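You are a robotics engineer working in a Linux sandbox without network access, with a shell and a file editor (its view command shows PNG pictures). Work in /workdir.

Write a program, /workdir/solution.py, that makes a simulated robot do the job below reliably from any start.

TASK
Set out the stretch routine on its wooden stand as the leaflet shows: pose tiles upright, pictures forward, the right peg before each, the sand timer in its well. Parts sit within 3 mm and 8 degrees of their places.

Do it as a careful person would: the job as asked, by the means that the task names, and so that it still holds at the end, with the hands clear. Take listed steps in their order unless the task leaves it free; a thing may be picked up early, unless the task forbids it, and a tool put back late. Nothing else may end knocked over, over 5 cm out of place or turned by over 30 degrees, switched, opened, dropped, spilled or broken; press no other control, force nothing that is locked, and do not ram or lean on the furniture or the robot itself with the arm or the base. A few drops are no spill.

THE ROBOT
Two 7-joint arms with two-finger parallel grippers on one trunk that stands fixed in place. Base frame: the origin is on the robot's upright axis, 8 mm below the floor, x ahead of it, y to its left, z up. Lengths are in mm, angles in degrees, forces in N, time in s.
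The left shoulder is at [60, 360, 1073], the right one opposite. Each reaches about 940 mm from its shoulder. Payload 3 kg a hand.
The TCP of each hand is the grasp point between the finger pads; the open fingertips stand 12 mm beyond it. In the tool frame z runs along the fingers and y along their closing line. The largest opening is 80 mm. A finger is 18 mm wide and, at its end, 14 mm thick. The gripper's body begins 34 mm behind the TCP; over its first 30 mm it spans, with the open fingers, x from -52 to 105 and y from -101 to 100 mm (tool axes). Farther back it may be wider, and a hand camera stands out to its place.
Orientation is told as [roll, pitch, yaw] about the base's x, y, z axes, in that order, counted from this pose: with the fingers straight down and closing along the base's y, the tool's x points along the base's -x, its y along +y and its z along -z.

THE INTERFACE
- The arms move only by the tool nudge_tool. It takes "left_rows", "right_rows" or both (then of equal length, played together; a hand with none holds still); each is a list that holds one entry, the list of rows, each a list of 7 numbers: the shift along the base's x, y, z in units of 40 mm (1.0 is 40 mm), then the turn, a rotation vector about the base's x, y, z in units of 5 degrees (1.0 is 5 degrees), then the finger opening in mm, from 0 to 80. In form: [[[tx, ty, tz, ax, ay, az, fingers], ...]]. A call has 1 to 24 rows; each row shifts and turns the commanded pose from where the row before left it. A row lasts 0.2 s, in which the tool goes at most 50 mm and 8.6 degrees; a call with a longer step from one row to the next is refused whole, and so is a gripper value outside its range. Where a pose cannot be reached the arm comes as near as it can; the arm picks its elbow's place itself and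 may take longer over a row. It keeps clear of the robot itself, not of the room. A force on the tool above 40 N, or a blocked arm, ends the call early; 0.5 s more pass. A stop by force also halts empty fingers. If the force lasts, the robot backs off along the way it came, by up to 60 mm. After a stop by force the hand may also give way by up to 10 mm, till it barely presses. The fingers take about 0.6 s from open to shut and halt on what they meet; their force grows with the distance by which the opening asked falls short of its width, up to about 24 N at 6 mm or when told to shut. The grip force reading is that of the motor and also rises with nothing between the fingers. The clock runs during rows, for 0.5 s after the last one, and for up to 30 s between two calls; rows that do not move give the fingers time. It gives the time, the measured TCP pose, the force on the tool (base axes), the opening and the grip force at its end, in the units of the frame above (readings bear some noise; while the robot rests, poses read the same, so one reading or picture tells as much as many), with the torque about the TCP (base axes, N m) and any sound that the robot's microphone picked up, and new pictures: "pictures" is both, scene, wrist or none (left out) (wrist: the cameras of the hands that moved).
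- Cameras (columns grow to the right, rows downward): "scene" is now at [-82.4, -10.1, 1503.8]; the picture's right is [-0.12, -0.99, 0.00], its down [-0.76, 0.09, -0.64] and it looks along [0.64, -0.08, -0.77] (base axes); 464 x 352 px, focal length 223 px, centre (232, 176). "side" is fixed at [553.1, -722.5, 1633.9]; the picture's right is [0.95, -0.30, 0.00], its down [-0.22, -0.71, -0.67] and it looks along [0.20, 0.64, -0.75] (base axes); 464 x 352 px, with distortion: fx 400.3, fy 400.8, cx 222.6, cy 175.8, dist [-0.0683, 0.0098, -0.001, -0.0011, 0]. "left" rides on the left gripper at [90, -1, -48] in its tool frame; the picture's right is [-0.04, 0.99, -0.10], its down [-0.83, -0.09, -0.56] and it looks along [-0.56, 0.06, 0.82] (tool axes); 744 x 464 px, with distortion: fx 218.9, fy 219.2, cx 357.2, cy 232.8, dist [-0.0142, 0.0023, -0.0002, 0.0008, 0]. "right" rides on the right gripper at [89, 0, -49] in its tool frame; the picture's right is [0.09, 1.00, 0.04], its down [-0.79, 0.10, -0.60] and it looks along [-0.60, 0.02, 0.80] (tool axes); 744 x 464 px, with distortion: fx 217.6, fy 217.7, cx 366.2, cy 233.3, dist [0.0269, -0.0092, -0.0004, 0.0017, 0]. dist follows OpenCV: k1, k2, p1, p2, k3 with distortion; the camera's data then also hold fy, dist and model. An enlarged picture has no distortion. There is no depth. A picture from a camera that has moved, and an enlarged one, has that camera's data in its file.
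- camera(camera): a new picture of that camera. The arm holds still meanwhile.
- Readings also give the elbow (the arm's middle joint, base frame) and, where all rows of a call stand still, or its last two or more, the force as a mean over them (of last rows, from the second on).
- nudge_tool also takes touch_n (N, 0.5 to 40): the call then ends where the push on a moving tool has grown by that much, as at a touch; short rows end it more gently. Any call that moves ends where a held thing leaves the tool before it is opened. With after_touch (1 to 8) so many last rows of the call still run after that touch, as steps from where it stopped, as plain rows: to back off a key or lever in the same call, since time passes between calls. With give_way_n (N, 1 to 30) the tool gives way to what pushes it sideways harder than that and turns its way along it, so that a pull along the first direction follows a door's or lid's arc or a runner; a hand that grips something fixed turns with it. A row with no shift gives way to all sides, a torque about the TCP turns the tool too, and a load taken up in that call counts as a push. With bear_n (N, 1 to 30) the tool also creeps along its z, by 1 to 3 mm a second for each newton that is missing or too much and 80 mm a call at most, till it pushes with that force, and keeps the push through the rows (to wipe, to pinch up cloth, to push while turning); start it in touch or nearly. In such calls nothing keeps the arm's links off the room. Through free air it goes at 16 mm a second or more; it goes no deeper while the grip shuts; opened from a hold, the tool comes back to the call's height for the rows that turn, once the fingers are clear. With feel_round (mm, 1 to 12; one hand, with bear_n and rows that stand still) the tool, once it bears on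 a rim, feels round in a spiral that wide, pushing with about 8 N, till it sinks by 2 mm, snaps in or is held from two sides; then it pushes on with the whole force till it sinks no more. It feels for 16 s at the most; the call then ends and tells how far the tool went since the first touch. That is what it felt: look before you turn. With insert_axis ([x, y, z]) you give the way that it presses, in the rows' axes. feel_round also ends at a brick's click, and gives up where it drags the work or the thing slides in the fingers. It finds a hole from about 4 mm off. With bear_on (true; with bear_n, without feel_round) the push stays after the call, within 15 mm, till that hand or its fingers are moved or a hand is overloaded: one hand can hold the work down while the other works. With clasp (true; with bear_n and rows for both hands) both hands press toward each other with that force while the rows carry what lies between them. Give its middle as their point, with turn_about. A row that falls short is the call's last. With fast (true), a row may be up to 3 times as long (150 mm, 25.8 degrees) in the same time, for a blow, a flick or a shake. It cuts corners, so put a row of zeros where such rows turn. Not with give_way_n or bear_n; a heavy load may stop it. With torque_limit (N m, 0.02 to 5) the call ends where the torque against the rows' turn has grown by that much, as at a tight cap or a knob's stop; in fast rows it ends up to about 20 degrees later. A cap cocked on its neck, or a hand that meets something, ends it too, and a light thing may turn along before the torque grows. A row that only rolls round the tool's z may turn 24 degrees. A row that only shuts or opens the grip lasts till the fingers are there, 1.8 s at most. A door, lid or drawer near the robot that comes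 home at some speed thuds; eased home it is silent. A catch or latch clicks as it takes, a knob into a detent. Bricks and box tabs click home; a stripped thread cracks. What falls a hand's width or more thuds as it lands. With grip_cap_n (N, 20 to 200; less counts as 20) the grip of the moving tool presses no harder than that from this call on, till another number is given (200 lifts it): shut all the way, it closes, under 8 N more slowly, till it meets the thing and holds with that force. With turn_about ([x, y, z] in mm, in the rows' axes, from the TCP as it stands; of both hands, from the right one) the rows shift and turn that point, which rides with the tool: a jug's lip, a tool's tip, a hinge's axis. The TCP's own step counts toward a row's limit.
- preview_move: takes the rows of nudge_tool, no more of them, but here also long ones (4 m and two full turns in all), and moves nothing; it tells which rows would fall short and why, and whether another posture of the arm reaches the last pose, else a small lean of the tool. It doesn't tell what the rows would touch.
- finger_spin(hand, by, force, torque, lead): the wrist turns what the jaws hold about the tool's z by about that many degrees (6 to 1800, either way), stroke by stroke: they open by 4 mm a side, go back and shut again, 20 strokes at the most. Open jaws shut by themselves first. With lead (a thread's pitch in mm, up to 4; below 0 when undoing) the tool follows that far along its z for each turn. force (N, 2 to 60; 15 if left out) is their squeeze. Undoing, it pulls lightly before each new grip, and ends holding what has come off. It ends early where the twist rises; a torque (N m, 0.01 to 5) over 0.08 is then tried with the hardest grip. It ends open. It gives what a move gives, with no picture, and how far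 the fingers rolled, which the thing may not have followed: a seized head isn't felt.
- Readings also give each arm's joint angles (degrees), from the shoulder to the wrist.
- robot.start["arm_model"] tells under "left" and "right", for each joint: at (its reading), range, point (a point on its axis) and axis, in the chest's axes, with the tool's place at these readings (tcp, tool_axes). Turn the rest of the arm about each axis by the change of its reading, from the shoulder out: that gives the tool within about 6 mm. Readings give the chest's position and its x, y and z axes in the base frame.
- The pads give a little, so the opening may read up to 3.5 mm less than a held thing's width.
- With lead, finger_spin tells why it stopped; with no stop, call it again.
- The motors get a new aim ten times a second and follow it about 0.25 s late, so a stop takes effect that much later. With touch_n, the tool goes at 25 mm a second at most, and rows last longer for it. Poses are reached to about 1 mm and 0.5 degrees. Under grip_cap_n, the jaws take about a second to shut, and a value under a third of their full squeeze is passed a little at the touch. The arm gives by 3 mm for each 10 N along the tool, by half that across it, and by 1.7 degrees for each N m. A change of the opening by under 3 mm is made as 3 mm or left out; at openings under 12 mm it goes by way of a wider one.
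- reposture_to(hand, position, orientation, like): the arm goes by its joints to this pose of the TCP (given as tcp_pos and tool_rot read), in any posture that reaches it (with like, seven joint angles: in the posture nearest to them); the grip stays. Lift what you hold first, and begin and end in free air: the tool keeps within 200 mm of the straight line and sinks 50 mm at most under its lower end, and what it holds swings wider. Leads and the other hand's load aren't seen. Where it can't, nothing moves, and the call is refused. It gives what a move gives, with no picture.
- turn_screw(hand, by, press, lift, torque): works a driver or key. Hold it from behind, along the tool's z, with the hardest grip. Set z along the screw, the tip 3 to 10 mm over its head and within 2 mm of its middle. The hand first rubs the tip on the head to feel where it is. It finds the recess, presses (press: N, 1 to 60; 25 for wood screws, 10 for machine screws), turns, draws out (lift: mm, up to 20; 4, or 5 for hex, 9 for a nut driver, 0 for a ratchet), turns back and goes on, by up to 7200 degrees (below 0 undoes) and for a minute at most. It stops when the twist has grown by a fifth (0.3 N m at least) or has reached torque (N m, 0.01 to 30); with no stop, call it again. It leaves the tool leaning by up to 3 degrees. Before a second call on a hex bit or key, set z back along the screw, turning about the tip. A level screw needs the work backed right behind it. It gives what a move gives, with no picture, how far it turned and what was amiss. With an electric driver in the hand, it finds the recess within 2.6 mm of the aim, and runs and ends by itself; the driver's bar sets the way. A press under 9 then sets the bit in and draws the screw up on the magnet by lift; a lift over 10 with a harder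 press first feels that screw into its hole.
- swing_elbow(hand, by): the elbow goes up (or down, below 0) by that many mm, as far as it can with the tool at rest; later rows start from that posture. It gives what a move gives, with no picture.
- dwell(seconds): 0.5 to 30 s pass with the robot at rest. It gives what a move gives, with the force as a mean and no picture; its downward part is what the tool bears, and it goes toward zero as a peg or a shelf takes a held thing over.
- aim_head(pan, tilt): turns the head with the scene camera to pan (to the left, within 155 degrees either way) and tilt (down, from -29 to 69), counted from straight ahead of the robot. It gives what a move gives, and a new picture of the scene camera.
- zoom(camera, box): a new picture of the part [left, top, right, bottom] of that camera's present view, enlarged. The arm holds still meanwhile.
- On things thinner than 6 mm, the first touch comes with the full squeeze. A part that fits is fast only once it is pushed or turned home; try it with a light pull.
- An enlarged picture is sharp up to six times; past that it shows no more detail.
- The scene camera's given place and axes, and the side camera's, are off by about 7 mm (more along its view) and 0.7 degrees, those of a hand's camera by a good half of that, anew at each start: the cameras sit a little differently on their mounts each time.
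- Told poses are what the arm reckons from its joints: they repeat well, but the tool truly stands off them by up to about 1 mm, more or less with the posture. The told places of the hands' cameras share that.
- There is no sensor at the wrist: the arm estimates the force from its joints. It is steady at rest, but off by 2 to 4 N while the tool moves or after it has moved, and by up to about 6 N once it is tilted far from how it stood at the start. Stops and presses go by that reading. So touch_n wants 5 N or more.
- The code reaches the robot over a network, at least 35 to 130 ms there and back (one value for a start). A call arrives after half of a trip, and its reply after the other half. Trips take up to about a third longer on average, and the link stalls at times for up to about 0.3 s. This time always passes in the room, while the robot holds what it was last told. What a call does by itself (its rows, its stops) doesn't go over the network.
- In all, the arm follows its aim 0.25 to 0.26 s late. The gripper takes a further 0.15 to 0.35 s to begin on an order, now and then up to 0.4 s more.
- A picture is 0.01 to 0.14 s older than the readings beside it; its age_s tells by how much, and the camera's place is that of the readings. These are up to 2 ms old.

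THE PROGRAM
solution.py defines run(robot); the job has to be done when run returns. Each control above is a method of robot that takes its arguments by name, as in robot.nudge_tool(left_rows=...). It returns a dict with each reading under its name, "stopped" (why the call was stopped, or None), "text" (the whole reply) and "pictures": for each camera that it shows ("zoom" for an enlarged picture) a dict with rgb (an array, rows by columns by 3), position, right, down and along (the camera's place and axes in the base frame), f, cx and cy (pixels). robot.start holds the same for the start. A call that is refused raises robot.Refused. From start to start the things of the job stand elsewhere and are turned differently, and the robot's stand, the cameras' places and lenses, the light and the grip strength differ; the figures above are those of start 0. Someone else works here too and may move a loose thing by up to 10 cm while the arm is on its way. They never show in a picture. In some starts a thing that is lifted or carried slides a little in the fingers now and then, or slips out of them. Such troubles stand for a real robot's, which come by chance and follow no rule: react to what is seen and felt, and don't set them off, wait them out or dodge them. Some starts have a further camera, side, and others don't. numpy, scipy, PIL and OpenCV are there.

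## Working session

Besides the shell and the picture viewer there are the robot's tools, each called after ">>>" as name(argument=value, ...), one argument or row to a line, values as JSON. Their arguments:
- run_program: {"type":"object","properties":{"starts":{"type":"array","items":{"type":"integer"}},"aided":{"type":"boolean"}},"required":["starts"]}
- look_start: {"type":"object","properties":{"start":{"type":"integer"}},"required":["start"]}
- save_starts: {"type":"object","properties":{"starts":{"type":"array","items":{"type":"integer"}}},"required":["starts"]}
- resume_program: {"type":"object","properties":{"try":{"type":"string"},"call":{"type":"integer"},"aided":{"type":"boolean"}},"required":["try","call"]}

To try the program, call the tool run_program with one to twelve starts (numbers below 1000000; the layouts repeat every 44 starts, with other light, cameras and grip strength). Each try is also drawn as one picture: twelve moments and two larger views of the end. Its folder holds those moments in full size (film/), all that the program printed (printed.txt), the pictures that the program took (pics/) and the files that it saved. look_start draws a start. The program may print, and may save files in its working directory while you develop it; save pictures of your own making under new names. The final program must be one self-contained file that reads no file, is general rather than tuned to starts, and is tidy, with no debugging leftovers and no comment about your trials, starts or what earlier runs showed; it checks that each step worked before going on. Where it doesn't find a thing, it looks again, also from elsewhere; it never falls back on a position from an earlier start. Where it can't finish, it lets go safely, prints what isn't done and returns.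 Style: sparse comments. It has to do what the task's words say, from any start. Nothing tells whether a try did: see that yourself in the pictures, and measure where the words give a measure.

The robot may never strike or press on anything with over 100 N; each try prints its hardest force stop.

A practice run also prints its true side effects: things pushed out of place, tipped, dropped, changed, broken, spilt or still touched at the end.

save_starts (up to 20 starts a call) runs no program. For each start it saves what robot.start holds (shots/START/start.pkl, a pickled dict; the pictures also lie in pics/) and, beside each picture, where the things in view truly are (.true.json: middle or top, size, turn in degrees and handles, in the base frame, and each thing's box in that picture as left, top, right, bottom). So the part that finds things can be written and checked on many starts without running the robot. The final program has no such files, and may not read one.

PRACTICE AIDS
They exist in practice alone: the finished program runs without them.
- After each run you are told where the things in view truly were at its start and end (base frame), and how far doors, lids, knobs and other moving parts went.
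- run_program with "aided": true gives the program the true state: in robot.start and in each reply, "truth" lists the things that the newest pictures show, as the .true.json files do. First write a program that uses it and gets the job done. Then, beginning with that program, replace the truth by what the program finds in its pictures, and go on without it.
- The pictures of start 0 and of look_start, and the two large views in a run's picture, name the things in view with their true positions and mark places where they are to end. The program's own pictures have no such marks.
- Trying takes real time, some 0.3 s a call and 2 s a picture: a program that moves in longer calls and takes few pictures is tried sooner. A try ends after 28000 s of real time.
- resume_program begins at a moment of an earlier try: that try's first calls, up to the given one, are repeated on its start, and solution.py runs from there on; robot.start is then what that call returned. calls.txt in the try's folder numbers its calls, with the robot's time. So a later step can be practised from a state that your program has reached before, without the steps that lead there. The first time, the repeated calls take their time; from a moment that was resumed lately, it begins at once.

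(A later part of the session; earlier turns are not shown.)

```bash
cd /workdir && ls && wc -l src/*.py && cat build.py && ls tmp | head -100
```

```text
ba.py
ba2.py
build.py
calls.py
data.py
dev.py
ed.py
geo.py
mont.py
notes.py
pics
probe_lib.py
runs
rv.py
shots
solution.py
src
start0
summ.py
tmp
tr.py
truth.py
  101 src/a_base.py
  131 src/b_parts.py
  200 src/c_view.py
   85 src/d_leaflet.py
  179 src/d_see.py
   39 src/dev_tail.py
  126 src/e_scene.py
  165 src/f_arm.py
  272 src/g_plan.py
  507 src/h_job.py
 1805 total
import sys,re
ORDER='a_base b_parts c_view d_see d_leaflet e_scene f_arm g_plan h_job'.split()
if __name__=='__main__':
    s=''.join(open(f'src/{f}.py').read() for f in ORDER)
    if sys.argv[1:]==['final']:
        s=''.join(l for l in s.splitlines(True) if not l.strip().startswith('note(') and not l.rstrip().endswith('# dev'))
    else:
        s+=''.join(open(f).read() for f in sys.argv[1:])+open('src/dev_tail.py').read()
    compile(s,'s','exec'); open('solution.py','w').write(s); print(len(s.splitlines()),'lines')
a.png
b.png
ba.pkl
c.png
cal0.pkl
cal1.pkl
cal2.pkl
cal3.pkl
cal4.pkl
cal5.pkl
cal6.pkl
cal7.pkl
cal8.pkl
cal9.pkl
collect.py
drop0.pkl
drop1.pkl
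drop10.pkl
drop11.pkl
drop12.pkl
drop13.pkl
drop14.pkl
drop15.pkl
drop16.pkl
drop17.pkl
drop18.pkl
drop19.pkl
drop2.pkl
drop3.pkl
drop4.pkl
drop5.pkl
drop6.pkl
drop7.pkl
drop8.pkl
drop9.pkl
drops.py
drops2.out
drops2.py
drops_one.pkl
drops_straight.pkl
drops_two.pkl
e1.py
e2.py
e3.py
e4.py
e5.py
e6.py
o1
o2
rec.pkl
src_bak1
src_bak2
t1.py
t10.py
t11.py
t12.py
t13.py
t14.py
t15.py
t2.py
t20.py
t21.py
t22.py
t23.py
t24.py
t25.py
t26.py
t27.py
t28.py
t29.py
t3.py
t4.py
t5.py
t6.py
t7.py
t8.py
t9.py
t_box.py
t_cal.py
t_clut.py
t_col.py
t_dbg.py
t_dbg2.py
t_far.py
t_find.py
t_j.py
t_leaf.py
t_plan.py
t_reach.py
t_rec.py
t_rec2.py
t_step.py
t_tim.py
x_drop.py
```

```bash
cd /workdir && cat src/a_base.py src/b_parts.py src/f_arm.py
```

```text
"""Sets out the stretch routine: pose tiles, breath pegs and sand timer on their stand.

Poses are 4 x 4 matrices in the base frame (mm, degrees). The frames of the stand and the mat
have x away from the robot, y to its left and z = 0 on the mat. A part's frame has its origin
in the middle of its foot and z along it; a tile's picture faces its -x.
"""
import itertools
from collections import Counter
from contextlib import suppress
from dataclasses import dataclass, replace

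import cv2
import numpy as np
from scipy.optimize import least_squares, linear_sum_assignment
from scipy.spatial import ConvexHull
from scipy.spatial.transform import Rotation

UP = np.array([0.0, 0.0, 1.0])
RANDOM = np.random.default_rng(0)


class Trouble(Exception):
    """A step did not work out."""


# ---------------------------------------------------------------- geometry

def pose(position=(0, 0, 0), turn=(0, 0, 0)):
    """One pose or many, from positions and rotation vectors."""
    position, turn = np.broadcast_arrays(np.asarray(position, float), np.asarray(turn, float))
    out = np.zeros(position.shape[:-1] + (4, 4))
    matrices = Rotation.from_rotvec(np.radians(turn).reshape(-1, 3)).as_matrix()
    out[..., :3, :3] = matrices.reshape(position.shape[:-1] + (3, 3))
    out[..., :3, 3] = position
    out[..., 3, 3] = 1
    return out


def level(x, y, z, yaw=0):
    x, y, z, yaw = np.broadcast_arrays(x, y, z, yaw)
    return pose(np.stack([x, y, z], -1), yaw[..., None] * UP)


def inverse(frame):
    return np.linalg.inv(frame)


def apply(frame, points):
    points = np.asarray(points, frame.dtype)
    shift = frame[:, None, :3, 3] if frame.ndim == 3 else frame[:3, 3]
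    return points @ np.swapaxes(frame[..., :3, :3], -1, -2) + shift


def shifted(frame, by):
    out = frame.copy()
    out[..., :3, 3] += by
    return out


def turn_of(frame):
    return Rotation.from_matrix(frame[..., :3, :3]).as_rotvec(degrees=True)


def yaw_of(frame):
    return np.degrees(np.arctan2(frame[..., 1, 0], frame[..., 0, 0]))


def norm(vectors):
    return np.sqrt(np.einsum('...i,...i', vectors, vectors))


def unit(vectors):
    return vectors / np.maximum(norm(vectors), 1e-9)[..., None]


def angle(a, b):
    return np.degrees(np.arccos(np.clip(np.sum(unit(a) * unit(b), -1), -1, 1)))


def grid(*axes):
    return np.stack(np.meshgrid(*axes, indexing='ij'), -1).reshape(-1, len(axes)).astype(float)


def box(x, y, z, frame=np.eye(4)):
    """A box from its spans in a frame, as its middle's pose and its half sizes."""
    spans = np.array([x, y, z], float)
    return frame @ pose(spans.mean(1)), np.ptp(spans, axis=1) / 2


def placed(boxes, frame):
    return [(frame @ middle, half) for middle, half in boxes]


# ---------------------------------------------------------------- the kit's dimensions

COLUMNS = (145, 71, -3, -77)
SLOTS = np.array([(x, y, z) for x, z in ((102, 52), (38, 24)) for y in COLUMNS], float)
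HOLES = SLOTS - (32, 0, 0)
WELL = np.array([22.0, -152.0, 24.0])
DIGITS = HOLES + [(-0.1, 18.9, 0), (0.2, 18.7, 0), (0.2, 18.3, 0), (0.05, 18.15, 0),
                  (0.5, 18.9, 0), (0.0, 19.25, 0), (1.8, 18.6, 0), (0.25, 18.5, 0)]


# ---------------------------------------------------------------- parts and hands as solids

# Ranges of hue, saturation and value, in pictures scaled so that the grey mat is (1, 1, 1).
COLOURS = {
    'pink': ((-38, -9), (0.42, 1), (0.7, 4)), 'orange': ((14, 30), (0.6, 1), (0.7, 4)),
    'yellow': ((37, 54), (0.66, 1), (0.7, 4)), 'green': ((88, 140), (0.33, 1), (0.4, 4)),
    'teal': ((153, 195), (0.35, 1), (0.4, 4)), 'blue': ((207, 240), (0.35, 1), (0.4, 4)),
    'purple': ((254, 312), (0.3, 1), (0.4, 4)), 'grey': ((-180, 180), (0, 0.2), (0.45, 1.15)),
    'red': ((-9, 12), (0.55, 1), (0.6, 4)), 'white': ((-180, 180), (0, 0.15), (1.25, 4)),
    'black': ((-180, 180), (0, 0.35), (0, 0.62)), 'steel': ((-180, 180), (0, 0.4), (0, 4)),
    'sand': ((-40, 8), (0.22, 0.7), (0.5, 4)), 'wood': ((20, 55), (0.17, 0.45), (1.05, 4))}
SIDE_SHADE = np.float32((0.24, 0.3, 0.37))
TILE_COLOURS, PEG_COLOURS = list(COLOURS)[:8], list(COLOURS)[8:11]


def lathe(*profile):
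    turns = np.radians(np.arange(0, 360, 20))
    return np.array([(r * np.cos(t), r * np.sin(t), z) for r, z in profile for t in turns])


def edge_points(corners, spacing, least):
    """Points on a convex solid's edges, each with its two faces' normals and the solid's middle."""
    hull = ConvexHull(corners)
    normals = hull.equations[:, :3]
    for face, neighbours in enumerate(hull.neighbors):
        for other in neighbours:
            if other > face and normals[face] @ normals[other] < 0.999:
                start, end = corners[np.intersect1d(hull.simplices[face], hull.simplices[other])]
                count = max(least, round(norm(end - start) / spacing))
                for share in (np.arange(count) + 0.5) / count:
                    yield start + share * (end - start), normals[face], normals[other], corners.mean(0)


class Kind:
    """A shape, as convex solids from the foot up, with the ways that it can rest on a top."""

    def __init__(self, name, solids, spacing, spins=1, lying=(), steady=()):
        self.name, self.rests, self.steady = name, [pose(), *lying], steady
        self.spins = level(0, 0, 0, np.arange(spins) * 360 / spins)
        self.corners = np.concatenate(solids)
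        self.boxes = [box(*zip(solid.min(0), solid.max(0))) for solid in solids]
        self.heart, self.half = self.boxes[-1][0][:3, 3], self.boxes[-1][1]
        edges = [list(edge_points(solid, spacing, 1 if spins > 1 else 4)) for solid in solids]
        self.edges = np.concatenate(edges).astype(np.float32).transpose(1, 0, 2)
        self.lower = np.arange(self.edges.shape[1])[::-1] >= len(edges[-1])


TILE = Kind('tile', [grid((-4, 4), (-26, 26), (0, 72))], spacing=5,
            lying=[pose((-36, 0, 4), (0, 90, 0)), pose((36, 0, 4), (0, -90, 0)),
                   pose((0, 36, 26), (90, 0, 0)), pose((0, -36, 26), (-90, 0, 0)),
                   pose((0, 0, 72), (180, 0, 0))], steady=range(6))
PEG = Kind('peg', [lathe((3, 0), (4, 1), (4, 14)), lathe((7, 14), (7, 32), (5, 34))],
           spacing=2.5, spins=24, lying=[pose((-24, 0, 7), (0, 90, 0)), pose((0, 0, 34), (180, 0, 0))],
           steady=[1])
TIMER = Kind('sand timer', [lathe((13, 0), (13, 20)), lathe((13, 60), (13, 78), (11, 80))],
             spacing=4, spins=24, lying=[pose((-40, 0, 13), (0, 90, 0))], steady=[0, 1])
SAND = grid((-2, 2), (-2, 2), (24, 27, 30))
STAND = Kind('stand', [grid((-10, 54), (-185, 185), (0, 24)), grid((54, 118), (-185, 185), (0, 52))],
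             spacing=20)
RACK = Kind('rack', [grid((-110, 110), (-35, 35), (0, 12))], spacing=8)
STRIP = Kind('strip', [grid((-13, 13), (-164.5, 164.5), (0, 17.5))], spacing=6)
MAT = Kind('mat', [grid((-240, 400), (-700, 700), (-60, -8)), grid((-135, 135), (-300, 300), (-40, 0))],
           spacing=100)
OPEN_GROUND = (-55, -120, 0), (-45, 120, 20)
# Beside and behind the mat stand other things, which the hands keep away from.
OTHER_THINGS = [box((-10, 400), (315, 700), (0, 73)), box((20, 400), (-700, -310), (0, 62)),
                box((235, 500), (-700, 700), (0, 400))]


@dataclass(eq=False)
class Part:
    kind: Kind
    colour: str
    pose: np.ndarray = None
    figure: np.ndarray = None

    def __str__(self):
        return f'{self.colour} {self.kind.name}'

    @property
    def boxes(self):
        return [] if self.pose is None else placed(self.kind.boxes, self.pose)


def finger_boxes(opening):
    boxes = []
    for turn in (0, 180):
        pad = level(0, 0, 0, turn) @ pose((0, opening / 2, 0))
        boxes += [box((-9, 9), (0, 14), (-7, 12), pad),
                  box((-10, 10), (-7, 7), (-38, 0), pad @ pose((0, 8, 0), (24, 0, 0)))]
    return boxes


PALM_BOXES = [box((-21, 21), (-104, 104), (-56, -34)), box((-31, 31), (-104, 104), (-100, -56)),
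              box((-53, -21), (-22, 22), (-76, -36)), box((-55, 55), (-55, 55), (-230, -100))]
CAMERA_BOXES = [box((76, 116), (-17, 17), (-78, -36)), box((21, 76), (-12, 12), (-90, -52))]


def hand_boxes(opening):
    return finger_boxes(opening) + PALM_BOXES + CAMERA_BOXES


def gaps(frames, boxes, obstacles, within):
    """For boxes riding on each of the frames, the gaps to obstacles that are less than within.

    Gives the index of each gap's frame, and the gap by the separating axis test.
    """
    fixed = np.float32([middle for middle, _ in obstacles]).reshape(-1, 4, 4)
    fixed_half = np.float32([half for _, half in obstacles]).reshape(-1, 3)
    fixed_extent = np.einsum('oij,oj->oi', abs(fixed[:, :3, :3]), fixed_half)
    indices, widths = [], []
    for middle, half in boxes:
        moving, half = (frames @ middle).astype(np.float32), half.astype(np.float32)
        apart = fixed[:, :3, 3] - moving[:, None, :3, 3]
        extent = abs(moving[:, :3, :3]) @ half + within
        index, other = np.nonzero((abs(apart) < extent[:, None] + fixed_extent).all(-1))
        a, b = (frame[:, :3, :3].transpose(0, 2, 1) for frame in (moving[index], fixed[other]))
        crossed = np.cross(a[:, :, None], b[:, None]).reshape(-1, 9, 3)
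        axes = np.concatenate([a, b, unit(crossed + np.float32(1e-5))], 1)
        spans = np.concatenate([a * half[:, None], b * fixed_half[other, :, None]], 1)
        width = (abs(axes @ apart[index, other, :, None])[..., 0]
                 - abs(axes @ spans.transpose(0, 2, 1)).sum(-1)).max(-1)
        indices.append(index[width < within])
        widths.append(width[width < within])
    return np.concatenate(indices), np.concatenate(widths)


def touching(boxes, obstacles, within):
    return bool(boxes) and len(gaps(pose()[None], boxes, obstacles, within)[0]) > 0


# ---------------------------------------------------------------- the arms

TOOL_DOWN = np.diag([-1.0, 1.0, -1.0, 1.0])
UPPER_ARM, FOREARM, WRIST_OFFSET, TOOL_LENGTH = 326.5, 392.5, 88, 207
REST_JOINTS = [10, -38, -26, 146, -18, 70, -96]


def swing_of(tools):
    """The rotation vector that leans the fingers from straight down to where they point."""
    along = tools[..., :3, 2]
    return unit(np.cross(-UP, along)) * angle(-UP, along)[..., None]


def across(vectors, axes):
    return unit(vectors - axes * np.sum(vectors * axes, -1, keepdims=True))


class Arm:
    def __init__(self, robot, name):
        self.robot, self.name, self.camera = robot, name, Camera(robot, name)
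        self.side = 1 if name == 'left' else -1
        self.shoulder = np.add(robot.start['chest position'],
                               robot.start['arm_model'][name]['point'][0])
        self.rest = level(400, 500 * self.side, 1100, -90 * self.side) @ TOOL_DOWN
        self.read(robot.start)
        self.aim, self.opening = self.pose, 80.0
        self.part = self.held = self.apparent = self.taken = None

    def read(self, reply):
        turn = Rotation.from_euler('xyz', reply[self.name + '_tool_rot'], degrees=True)
        self.pose = pose(reply[self.name + '_tcp_pos'], turn.as_rotvec(degrees=True)) @ TOOL_DOWN
        self.width = reply[self.name + '_width']
        self.joints = np.array(reply[self.name + '_joint angles'])
        self.force = np.array(reply[self.name + '_force'])  # dev

    def twist_of(self, tools):
        """The turn about the fingers, counted the way that this wrist can wind."""
        yaw = yaw_of(pose(turn=-swing_of(tools)) @ tools @ TOOL_DOWN)
        return self.side * ((self.side * yaw + 255) % 360 - 255)

    def to_wrist(self, tools):
        along = tools[..., :3, 2]
        flange = tools[..., :3, 3] - TOOL_LENGTH * along - self.shoulder
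        return flange - WRIST_OFFSET * across(flange, along)

    def spare_reach(self, tools):
        return UPPER_ARM + FOREARM - norm(self.to_wrist(tools))

    def within_reach(self, tool, spare):
        while self.spare_reach(tool) < spare:
            tool = shifted(tool, across(self.shoulder - tool[:3, 3], UP))
        return tool

    def strain(self, tools):
        """How awkward each of the poses is with the elbow up; infinite where it is out of reach."""
        spare = np.minimum(self.spare_reach(tools), self.spare_reach(shifted(tools, 50 * UP)))
        span, way = norm(self.to_wrist(tools))[:, None], unit(self.to_wrist(tools))
        dip = np.arccos(((FOREARM ** 2 + span ** 2 - UPPER_ARM ** 2) / (2 * FOREARM * span)).clip(-1, 1))
        forearm = way * np.cos(dip) - across(UP, way) * np.sin(dip)
        local = np.einsum('ni,nij->nj', forearm, tools[:, :3, :3])
        roll = angle(across(tools[:, :3, 2], forearm), across(-UP, forearm))
        bend = angle(local, UP)
        wound = (self.side * np.degrees(np.arctan2(local[:, 1], -local[:, 0])) + 135) % 360 - 180
        possible = ((spare > 4) & (abs(wound) < 150) & (tools[:, 2, 2] < -0.1)
                    & (abs(self.side * self.twist_of(tools) + 75) < 165))
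        strain = ((1 - spare / 25).clip(0) ** 2 + (1 - bend / 20).clip(0)
                  + (roll / 100 - 1).clip(0) * 2 + (abs(wound) / 135 - 1).clip(0) * 5
                  + (tools[:, 2, 2] + 0.4).clip(0) * 12 + 0.05 * (1 - tools[:, 0, 0]))
        return np.where(possible, strain, np.inf)

    def between(self, start, end, step=40):
        """Poses a row apart that lead from start to end, slower at both ends."""
        first, last = (np.r_[tool[:3, 3], swing_of(tool), self.twist_of(tool)]
                       for tool in (start, end))
        change = last - first
        rows = max(norm(change[:3]) / step, (norm(change[3:6]) + abs(change[6])) / 8, 1)
        shares = np.cumsum([0.4] + [1] * int(np.ceil(rows - 0.8)) + [0.4])
        values = first + change * (shares / shares[-1])[:, None]
        return list(pose(values[:, :3], values[:, 3:6]) @ level(0, 0, 0, values[:, 6]) @ TOOL_DOWN)

    def path(self, stops, step=40):
        tools = []
        for start, end in zip((self.aim, *stops), stops):
            if abs(end - start).max() > 1e-3:
                tools += self.between(start, end, step) + [end]
        return tools or [self.aim]

    def rows(self, tools):
        rows = [[*((b[:3, 3] - a[:3, 3]) / 40).tolist(), *(turn_of(b @ inverse(a)) / 5).tolist(),
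                 float(self.opening)] for a, b in zip([self.aim] + tools, tools)]
        return {self.name + '_rows': [rows]}

    def reaches(self, *stops):
        tools = []
        for start, end in zip((self.aim, *stops), stops):
            way = self.between(start, end)
            tools += way[::-int(np.ceil(len(way) / (24 // len(stops))))][::-1]
        return 'fall short' not in self.robot.preview_move(**self.rows(tools))['text']

    def play(self, tools, **options):
        """Goes through the poses, one a row; tells why it stopped early, or None."""
        for first in range(0, len(tools), 24):
            batch = tools[first:first + 24]
            reply = self.robot.nudge_tool(**self.rows(batch), **options)
            self.read(reply)
            self.aim = batch[-1]
            stopped = reply['stopped'] or ('out of reach' if self.miss() > 8 else None)
            if stopped:
                self.aim = self.pose
                break
        if self.part and self.width < self.opening + 3:
            lost, self.part = self.part, None
            raise Trouble(f'the {lost} has slipped out of the fingers')
        return stopped

    def miss(self):
        off = inverse(self.aim) @ self.pose
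        return max(norm(off[:3, 3]), 1.5 * norm(turn_of(off)))

    def go(self, *stops, step=40):
        """Goes through free air by way of the stops."""
        for _ in range(2):
            if stopped := self.play(self.path(stops, step)):
                raise Trouble(f'the {self.name} arm did not get there: {stopped}')
            if self.miss() < 1:
                # Each arrival scatters a little, so the reckoned aim follows the readings slowly.
                off = inverse(self.aim) @ self.pose
                self.aim = self.aim @ pose(0.3 * off[:3, 3], 0.3 * turn_of(off))
                return
            self.aim, stops = self.pose, stops[-1:]

    def feel(self, target, force):
        """Goes slowly to the target or till it pushes with the force; tells how far is left."""
        way = unit(target[:3, 3] - self.aim[:3, 3])
        self.play(self.path([target], step=4), touch_n=force)
        return (target[:3, 3] - self.pose[:3, 3]) @ way

    def wiggle(self):
        """Presses the held part down lightly while shifting and turning it to and fro."""
        foot = pose((self.pose @ self.held)[:3, 3])
        x, y, yaw = np.sin(np.outer((2, 1, 3), np.linspace(0, 2 * np.pi, 22)))
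        self.play(list(foot @ level(1.5 * x, 1.5 * y, -3, 3 * yaw) @ inverse(foot) @ self.pose))

    def set_fingers(self, opening):
        """Opens or shuts the fingers, and stops pressing down."""
        self.opening = float(np.clip(opening, 0, 80))
        self.play([shifted(self.aim, max(self.pose[2, 3] - self.aim[2, 3], 0) * UP)] * 2)

    def rests(self):
        return norm(self.aim[:3, 3] - self.rest[:3, 3]) < 5

    def unwind(self):
        """From free air, brings the joints back to their usual posture at rest."""
        if not self.rests() or abs(self.joints - REST_JOINTS).max() > 50:
            with suppress(self.robot.Refused):
                self.read(self.robot.reposture_to(hand=self.name, position=self.rest[:3, 3].tolist(),
                                                  orientation=[0, 0, -90 * self.side], like=REST_JOINTS))
                self.aim = self.pose

    def look(self):
        view = self.camera.look()
        view.hand = placed(finger_boxes(self.width + 4) + PALM_BOXES[:2], self.pose)
        return view
```

```bash
cd /workdir && cat src/g_plan.py
```

```text
# ---------------------------------------------------------------- choosing grips and stopovers

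FINGER_PLAY, SQUEEZE, ASKEW = 6, 8, 8


@dataclass
class Grips:
    """Ways to hold a part: the tool's pose on it, the width and a cost for each."""
    poses: np.ndarray
    widths: np.ndarray
    costs: np.ndarray

    def __getitem__(self, index):
        return Grips(self.poses[index], self.widths[index], self.costs[index])


def leaning(lean):
    """From a frame midway between the pads, with y along their closing line, to the tool."""
    return pose(turn=np.multiply.outer(lean, (0, -1, 0))) @ level(0, 0, 3, 180) @ TOOL_DOWN


def usual_grips(*families):
    """Where a part is thinner than the fingers are wide, shallow grips take it off a top."""
    grips = []
    for frame, width, radius, leans, cost in families:
        for lean in sorted({*leans, *np.negative(leans)}):
            corner = 9 * (abs(np.cos(np.radians(lean))) + abs(np.sin(np.radians(lean))))
            ease = cost + min(((lean - 28) / 55) ** 2, 0.7)
            depths = [(0, ease)] if abs(lean) <= 90 else []
            if abs(lean) >= 40 and radius < 20:
                depths.append((-np.sign(lean) * max(corner + 1.2 - radius, 0), ease + 1.2))
            grips += [(frame @ pose((back, 0, 0)) @ leaning(lean), width, price)
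                      for back, price in depths]
    return Grips(*map(np.array, zip(*grips)))


def random_grips(kind, count=15000):
    """Grips all over a part, for one that lies where the usual ones do not fit."""
    grips = []
    for height, turn, width, spread in PINCHES[kind]:
        shares = RANDOM.uniform(-1, 1, (count, 3)) * (1, 0, 1)
        spins, leans = RANDOM.uniform(0, 360, (2, count))
        poses = (level(0, 0, height, spins * (kind is not TILE)) @ pose(turn=turn)
                 @ pose(shares * spread) @ leaning(leans))
        costs = 2.5 + np.sum(shares ** 4, 1)
        costs[gaps(poses, PALM_BOXES, kind.boxes, within=4)[0]] = np.inf
        grips.append((poses, np.full(count, width), costs))
    return Grips(*map(np.concatenate, zip(*grips)))


GRIPS = {
    TILE: usual_grips(*[(level(0, 0, 0, yaw) @ frame, *rest) for yaw in (0, 180) for frame, *rest in (
        (pose((0, 0, 47)), 52, 4, (0, 10, 20, 30, 40, 48, 60), 0),
        (pose((0, 0, 53)), 52, 4, (0, 10, 20, 30, 39, 48, 60), 0.15),
        (pose((0, 0, 58)), 52, 4, (0, 10, 20, 30, 40, 48, 60, 75), 0.3),
        (pose((0, 0, 65)), 52, 4, (0, 10, 20, 30, 39, 48, 60), 0.7),
        (pose((0, 0, 38)), 52, 4, (60, 75, 90, 110, 130), 0.3),
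        (pose((0, 0, 52), (0, 0, 90)), 8, 26, (0,), 1.5),
        (pose((0, 0, 60), (0, 0, 90)), 8, 26, (30, 60, 90), 2),
        (pose((0, 0, 36), (90, 0, 0)), 72, 4, (60, 90, 120), 1.5))]),
    PEG: usual_grips((pose((0, 0, 25)), 14, 7, (0, 10, 20, 30, 38), 0),
                     (pose((0, 0, 29)), 14, 7, (0, 10, 20, 30, 38, 45, 55, 65, 75, 90), 0.1),
                     (pose((0, 0, 24)), 14, 7, (90, 110, 130), 0.2),
                     (pose((0, 0, 17), (90, 0, 0)), 34, 7, (60, 90, 120), 1.5)),
    TIMER: usual_grips((pose((0, 0, 68)), 26, 13, (0, 15, 30, 45, 60, 75, 90, 120), 0))}
PINCHES = {TILE: [(36, (0, 0, 0), 52, (10, 0, 36)), (36, (90, 0, 0), 72, (10, 0, 26)),
                  (36, (0, 0, 90), 8, (28, 0, 38))],
           PEG: [(24, (0, 0, 0), 14, (7, 0, 12)), (17, (90, 0, 0), 34, (7, 0, 7))],
           TIMER: [(height, (0, 0, 0), 26, (7, 0, 12)) for height in (10, 70)]}


@dataclass
class Move:
    """The next step for a part: a grip with what is left to do from each seat, or a drag."""
    cost: float
    part: Part
    arm: Arm
    tool: np.ndarray
    held: np.ndarray = None
    width: float = 0
    goals: list = None
    onward: dict = None
    drag: np.ndarray = None


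def approach(part, tools):
    """The way back from a grip that takes the open fingers clear of the part."""
    way = across(UP, tools[..., :3, 1])
    top = (apply(part.pose, part.kind.corners) @ way.T).max(0)
    return way * (top + 27 - np.sum(tools[..., :3, 3] * way, -1))[..., None]


class Planner:
    """Finds the cheapest chain of grips and stopovers that brings a part to its goal.

    The toll is what it costs to have another part in the way.
    """

    def __init__(self, scene, arms, mishaps, toll=np.inf):
        self.scene, self.arms, self.mishaps, self.toll = scene, arms, mishaps, toll

    def obstacles(self, part):
        return (self.scene.furniture(), np.inf), (self.scene.others(part), self.toll)

    def hand_costs(self, part, tools, widths):
        """What it costs each arm to have its hand at each of the poses, fingers open."""
        costs = np.full((len(self.arms), len(tools)), np.inf)
        down = tools[:, 2, 2] < 0
        if down.any():
            costs[:, down] = [arm.strain(tools[down]) for arm in self.arms]
        for width in np.unique(widths):
            fingers = finger_boxes(min(width + FINGER_PLAY, 80))
            for boxes, least, room in ((fingers, 0.2, 2.5), (PALM_BOXES + CAMERA_BOXES, 2, 9)):
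                crowding = np.zeros(len(tools))
                for obstacles, toll in self.obstacles(part):
                    chosen = np.nonzero((widths == width) & np.isfinite(costs).any(0))[0]
                    index, gap = gaps(tools[chosen], boxes, obstacles, room)
                    np.maximum.at(crowding, chosen[index], (1 - gap.clip(0) / room) ** 2)
                    np.add.at(costs.T, chosen[index[gap < least]], toll)
                costs += crowding
        for arm, tool, price in self.mishaps:
            alike = ((norm(tools[:, :3, 3] - tool[:3, 3]) < 15)
                     & (abs(tools - tool)[:, :3, :3].max((1, 2)) < 0.22))
            costs[self.arms.index(arm), alike] += price
        return costs

    def opening(self, move):
        """As wide an opening as there is room for round a part that is to be taken."""
        for play in range(16, FINGER_PLAY - 1, -2):
            fingers = placed(finger_boxes(move.width + play), move.tool)
            if not touching(fingers, self.scene.solids(move.part), within=1.5):
                break
        return min(move.width + play, 80)

    def grip_costs(self, part, places, grips):
        """The costs of holding the part, by arm, place, spin and grip, and the tool's poses."""
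        tools = np.array(places)[:, None, None] @ part.kind.spins[:, None] @ grips.poses
        costs = self.hand_costs(part, tools.reshape(-1, 4, 4), np.resize(grips.widths, tools.size // 16))
        return costs.reshape((-1,) + tools.shape[:3]), tools

    def best_grip(self, part, later):
        """The cheapest move with a usual grip, given what each arm's grips will cost later."""
        grips = GRIPS[part.kind]
        costs, tools = self.grip_costs(part, [part.pose], grips)
        costs = costs[:, 0] + later[:, None] + grips.costs + 1
        arm, spin, grip = np.unravel_index(costs.argmin(), costs.shape)
        return Move(costs.min(), part, self.arms[arm], tools[0, spin, grip], inverse(grips.poses[grip]),
                    grips.widths[grip])

    def rescue_grip(self, part, onward):
        """The cheapest move with any grip; it may be a little askew, as the pads align the part."""
        grips = random_grips(part.kind)
        askew = RANDOM.uniform(-ASKEW, ASKEW, (len(grips.costs), 3)) * (1, 0, 1)
        tools = part.pose @ grips.poses @ pose(turn=askew)
        costs = self.hand_costs(part, tools, grips.widths) + grips.costs + norm(askew) / 10 + 1
        fit = np.nonzero(np.isfinite(costs).any(0) & (abs(tools[:, 2, 1]) < 0.8))[0]
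        for share in (0.3, 0.6, 1):
            before = shifted(tools[fit], share * approach(part, tools[fit]))
            fit = fit[np.isfinite(self.hand_costs(part, before, grips.widths[fit])).any(0)]
        fit = fit[np.argsort(costs.min(0)[fit])[:60]]
        if not len(fit):
            return None
        later = self.grip_costs(part, [seat.pose for seat in onward], grips[fit])[0].min(2)
        costs = costs[:, fit] + (later + np.array([*onward.values()])[:, None]).min(1)
        arm, best = np.unravel_index(costs.argmin(), costs.shape)
        grip = grips[fit[best]]
        return Move(costs.min(), part, self.arms[arm], tools[fit[best]], inverse(grip.poses), grip.widths)

    def onward(self, part, goals, stopovers):
        """What the rest of the way costs with each arm's grips, and from each useful seat."""
        seats, grips = goals + [seat for seat in stopovers if seat not in goals], GRIPS[part.kind]
        there = self.grip_costs(part, [seat.pose for seat in seats], grips)[0].min(2)
        tolls = np.array([0.1 if seat.depth else 1.2 if seat.rest in (1, 2) else 3 for seat in seats])
        rest = np.where(np.arange(len(seats)) < len(goals), tolls - 0.1, np.inf)
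        for _ in range(6):
            later = (there + rest[:, None]).min(1)
            rest = np.minimum(rest, (there + later[:, None] + grips.costs + 1).min((0, 2)) + tolls)
        return later, {seat: cost for seat, cost in zip(seats, rest) if np.isfinite(cost)}

    def plan(self, part, goals):
        """Tries a direct move, then stopovers, then any grip, till a move is good enough."""
        goals = [goal for goal in goals if np.isfinite(self.toll) or self.scene.is_free(goal, part)]
        if not goals:
            return None
        for choice, enough in enumerate((2.3, 5.5, 12)):
            later, onward = self.onward(part, goals, self.scene.stopovers(part, choice))
            move = self.best_grip(part, later)
            if move.cost < enough:
                break
        else:
            if not self.scene.socket_of(part) and (rescue := self.rescue_grip(part, onward)):
                move = min(move, rescue, key=lambda move: move.cost)
        return replace(move, goals=goals, onward=onward) if np.isfinite(move.cost) else None

    def choose(self, pairs):
        """Of the pairs of goal and parts, a move for the first that is easy, else for the easiest."""
        moves = []
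        for goal, parts in pairs:
            moves += filter(None, (self.plan(part, [goal]) for part in parts))
            if any(move.cost < (7.5 if move.part.pose[2, 2] > 0.9 else 16) for move in moves):
                break
        return min(moves, key=lambda move: move.cost, default=None)

    def aside(self, part, space):
        """A move that takes a part out of the space."""
        return self.plan(part, [seat for seat in self.scene.stopovers(part)
                                if not touching(placed(part.kind.boxes, seat.pose), space, within=10)
                                and (not seat.rest or part.pose[2, 2] < 0.9)])

    def put(self, move, held, onward):
        """The best seat for a part as it is held: the cost, the seat and the part's spin on it."""
        seats, spins = list(onward), move.part.kind.spins
        tools = np.array([seat.pose @ spins @ inverse(held) for seat in seats]).reshape(-1, 4, 4)
        costs = self.hand_costs(move.part, tools, np.full(len(tools), move.width))
        costs = costs[self.arms.index(move.arm)].reshape(len(seats), -1)
        costs += np.array(list(onward.values()))[:, None]
        seat, spin = np.unravel_index(costs.argmin(), costs.shape)
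        return costs.min(), seats[seat], spins[spin]

    def space(self, move):
        """The boxes that a move needs to have free."""
        _, seat, spin = self.put(move, move.held, move.onward)
        boxes = hand_boxes(move.width + FINGER_PLAY)
        return (placed(boxes, move.tool) + placed(boxes, seat.pose @ spin @ inverse(move.held))
                + placed(move.part.kind.boxes, seat.pose))


class DragPlanner(Planner):
    """Finds where the shut fingers can press on a fallen part to draw it out of a tight place."""

    def drags(self, part):
        """The shifts that there is room for, and how bad a place each leaves the part in."""
        shifts = np.array([level(0, 0, 0, yaw)[:3, 0] * length
                           for yaw in range(0, 360, 20) for length in (25, 50, 90)])
        ends = pose(shifts) @ part.pose
        hearts = apply(inverse(self.scene.mat.pose) @ ends, [part.kind.heart])[:, 0]
        costs = norm(hearts - hearts.clip(*OPEN_GROUND)) / 50
        grips = GRIPS[part.kind]
        costs += (self.grip_costs(part, ends, grips)[0] + grips.costs).min((0, 2, 3)).clip(0, 6)
        costs[(hearts[:, 0] < -130) & (shifts[:, 0] < 0)] = np.inf
        for obstacles, toll in self.obstacles(part):
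            for share in (0.33, 0.66, 1):
                poses = pose(share * shifts + 3 * UP) @ part.pose
                costs[gaps(poses, part.kind.boxes, obstacles, within=-1)[0]] += toll
        return shifts, costs

    def plan(self, part, goals, count=6000):
        if self.scene.socket_of(part):
            return None
        shifts, costs = self.drags(part)
        chosen = RANDOM.choice(np.argsort(costs)[:10], count)
        middle, half = part.boxes[-1]
        top = np.sign(middle[2, :3]) * (abs(middle[2, :3]) == abs(middle[2, :3]).max())
        spots = apply(middle, half * np.where(top, top, RANDOM.uniform(-0.7, 0.7, (count, 3)) * (half > 13)))
        swings = RANDOM.uniform(-40, 40, (count, 3)) * (1, 1, 0)
        tools = pose(turn=swings) @ level(0, 0, 0, RANDOM.uniform(0, 360, count)) @ TOOL_DOWN
        tips = apply(tools, grid((-8, 8), (-12, 12), [12]))
        tools = shifted(tools, spots - tips[np.arange(count), (tips @ middle[:3, :3] @ top).argmin(1)])
        # The part follows best where the fingers lead it, near the line through its middle.
        lever = np.cross(spots - middle[:3, 3], unit(shifts[chosen]))[:, 2]
        costs = costs[chosen] + abs(lever) / 15 + norm(swings) / 60
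        costs = costs + np.max([self.hand_costs(part, shifted(tools, by), np.zeros(count)) for by in
                                (25 * UP, 0, shifts[chosen] / 2, shifts[chosen])], axis=0)
        arm, best = np.unravel_index(costs.argmin(), costs.shape)
        move = Move(costs.min(), part, self.arms[arm], tools[best], drag=shifts[chosen[best]])
        return move if np.isfinite(move.cost) else None

    def space(self, move):
        boxes = placed(hand_boxes(FINGER_PLAY), move.tool) + move.part.boxes
        return [solid for share in (0, 0.5, 1) for solid in placed(boxes, pose(share * move.drag))]
```

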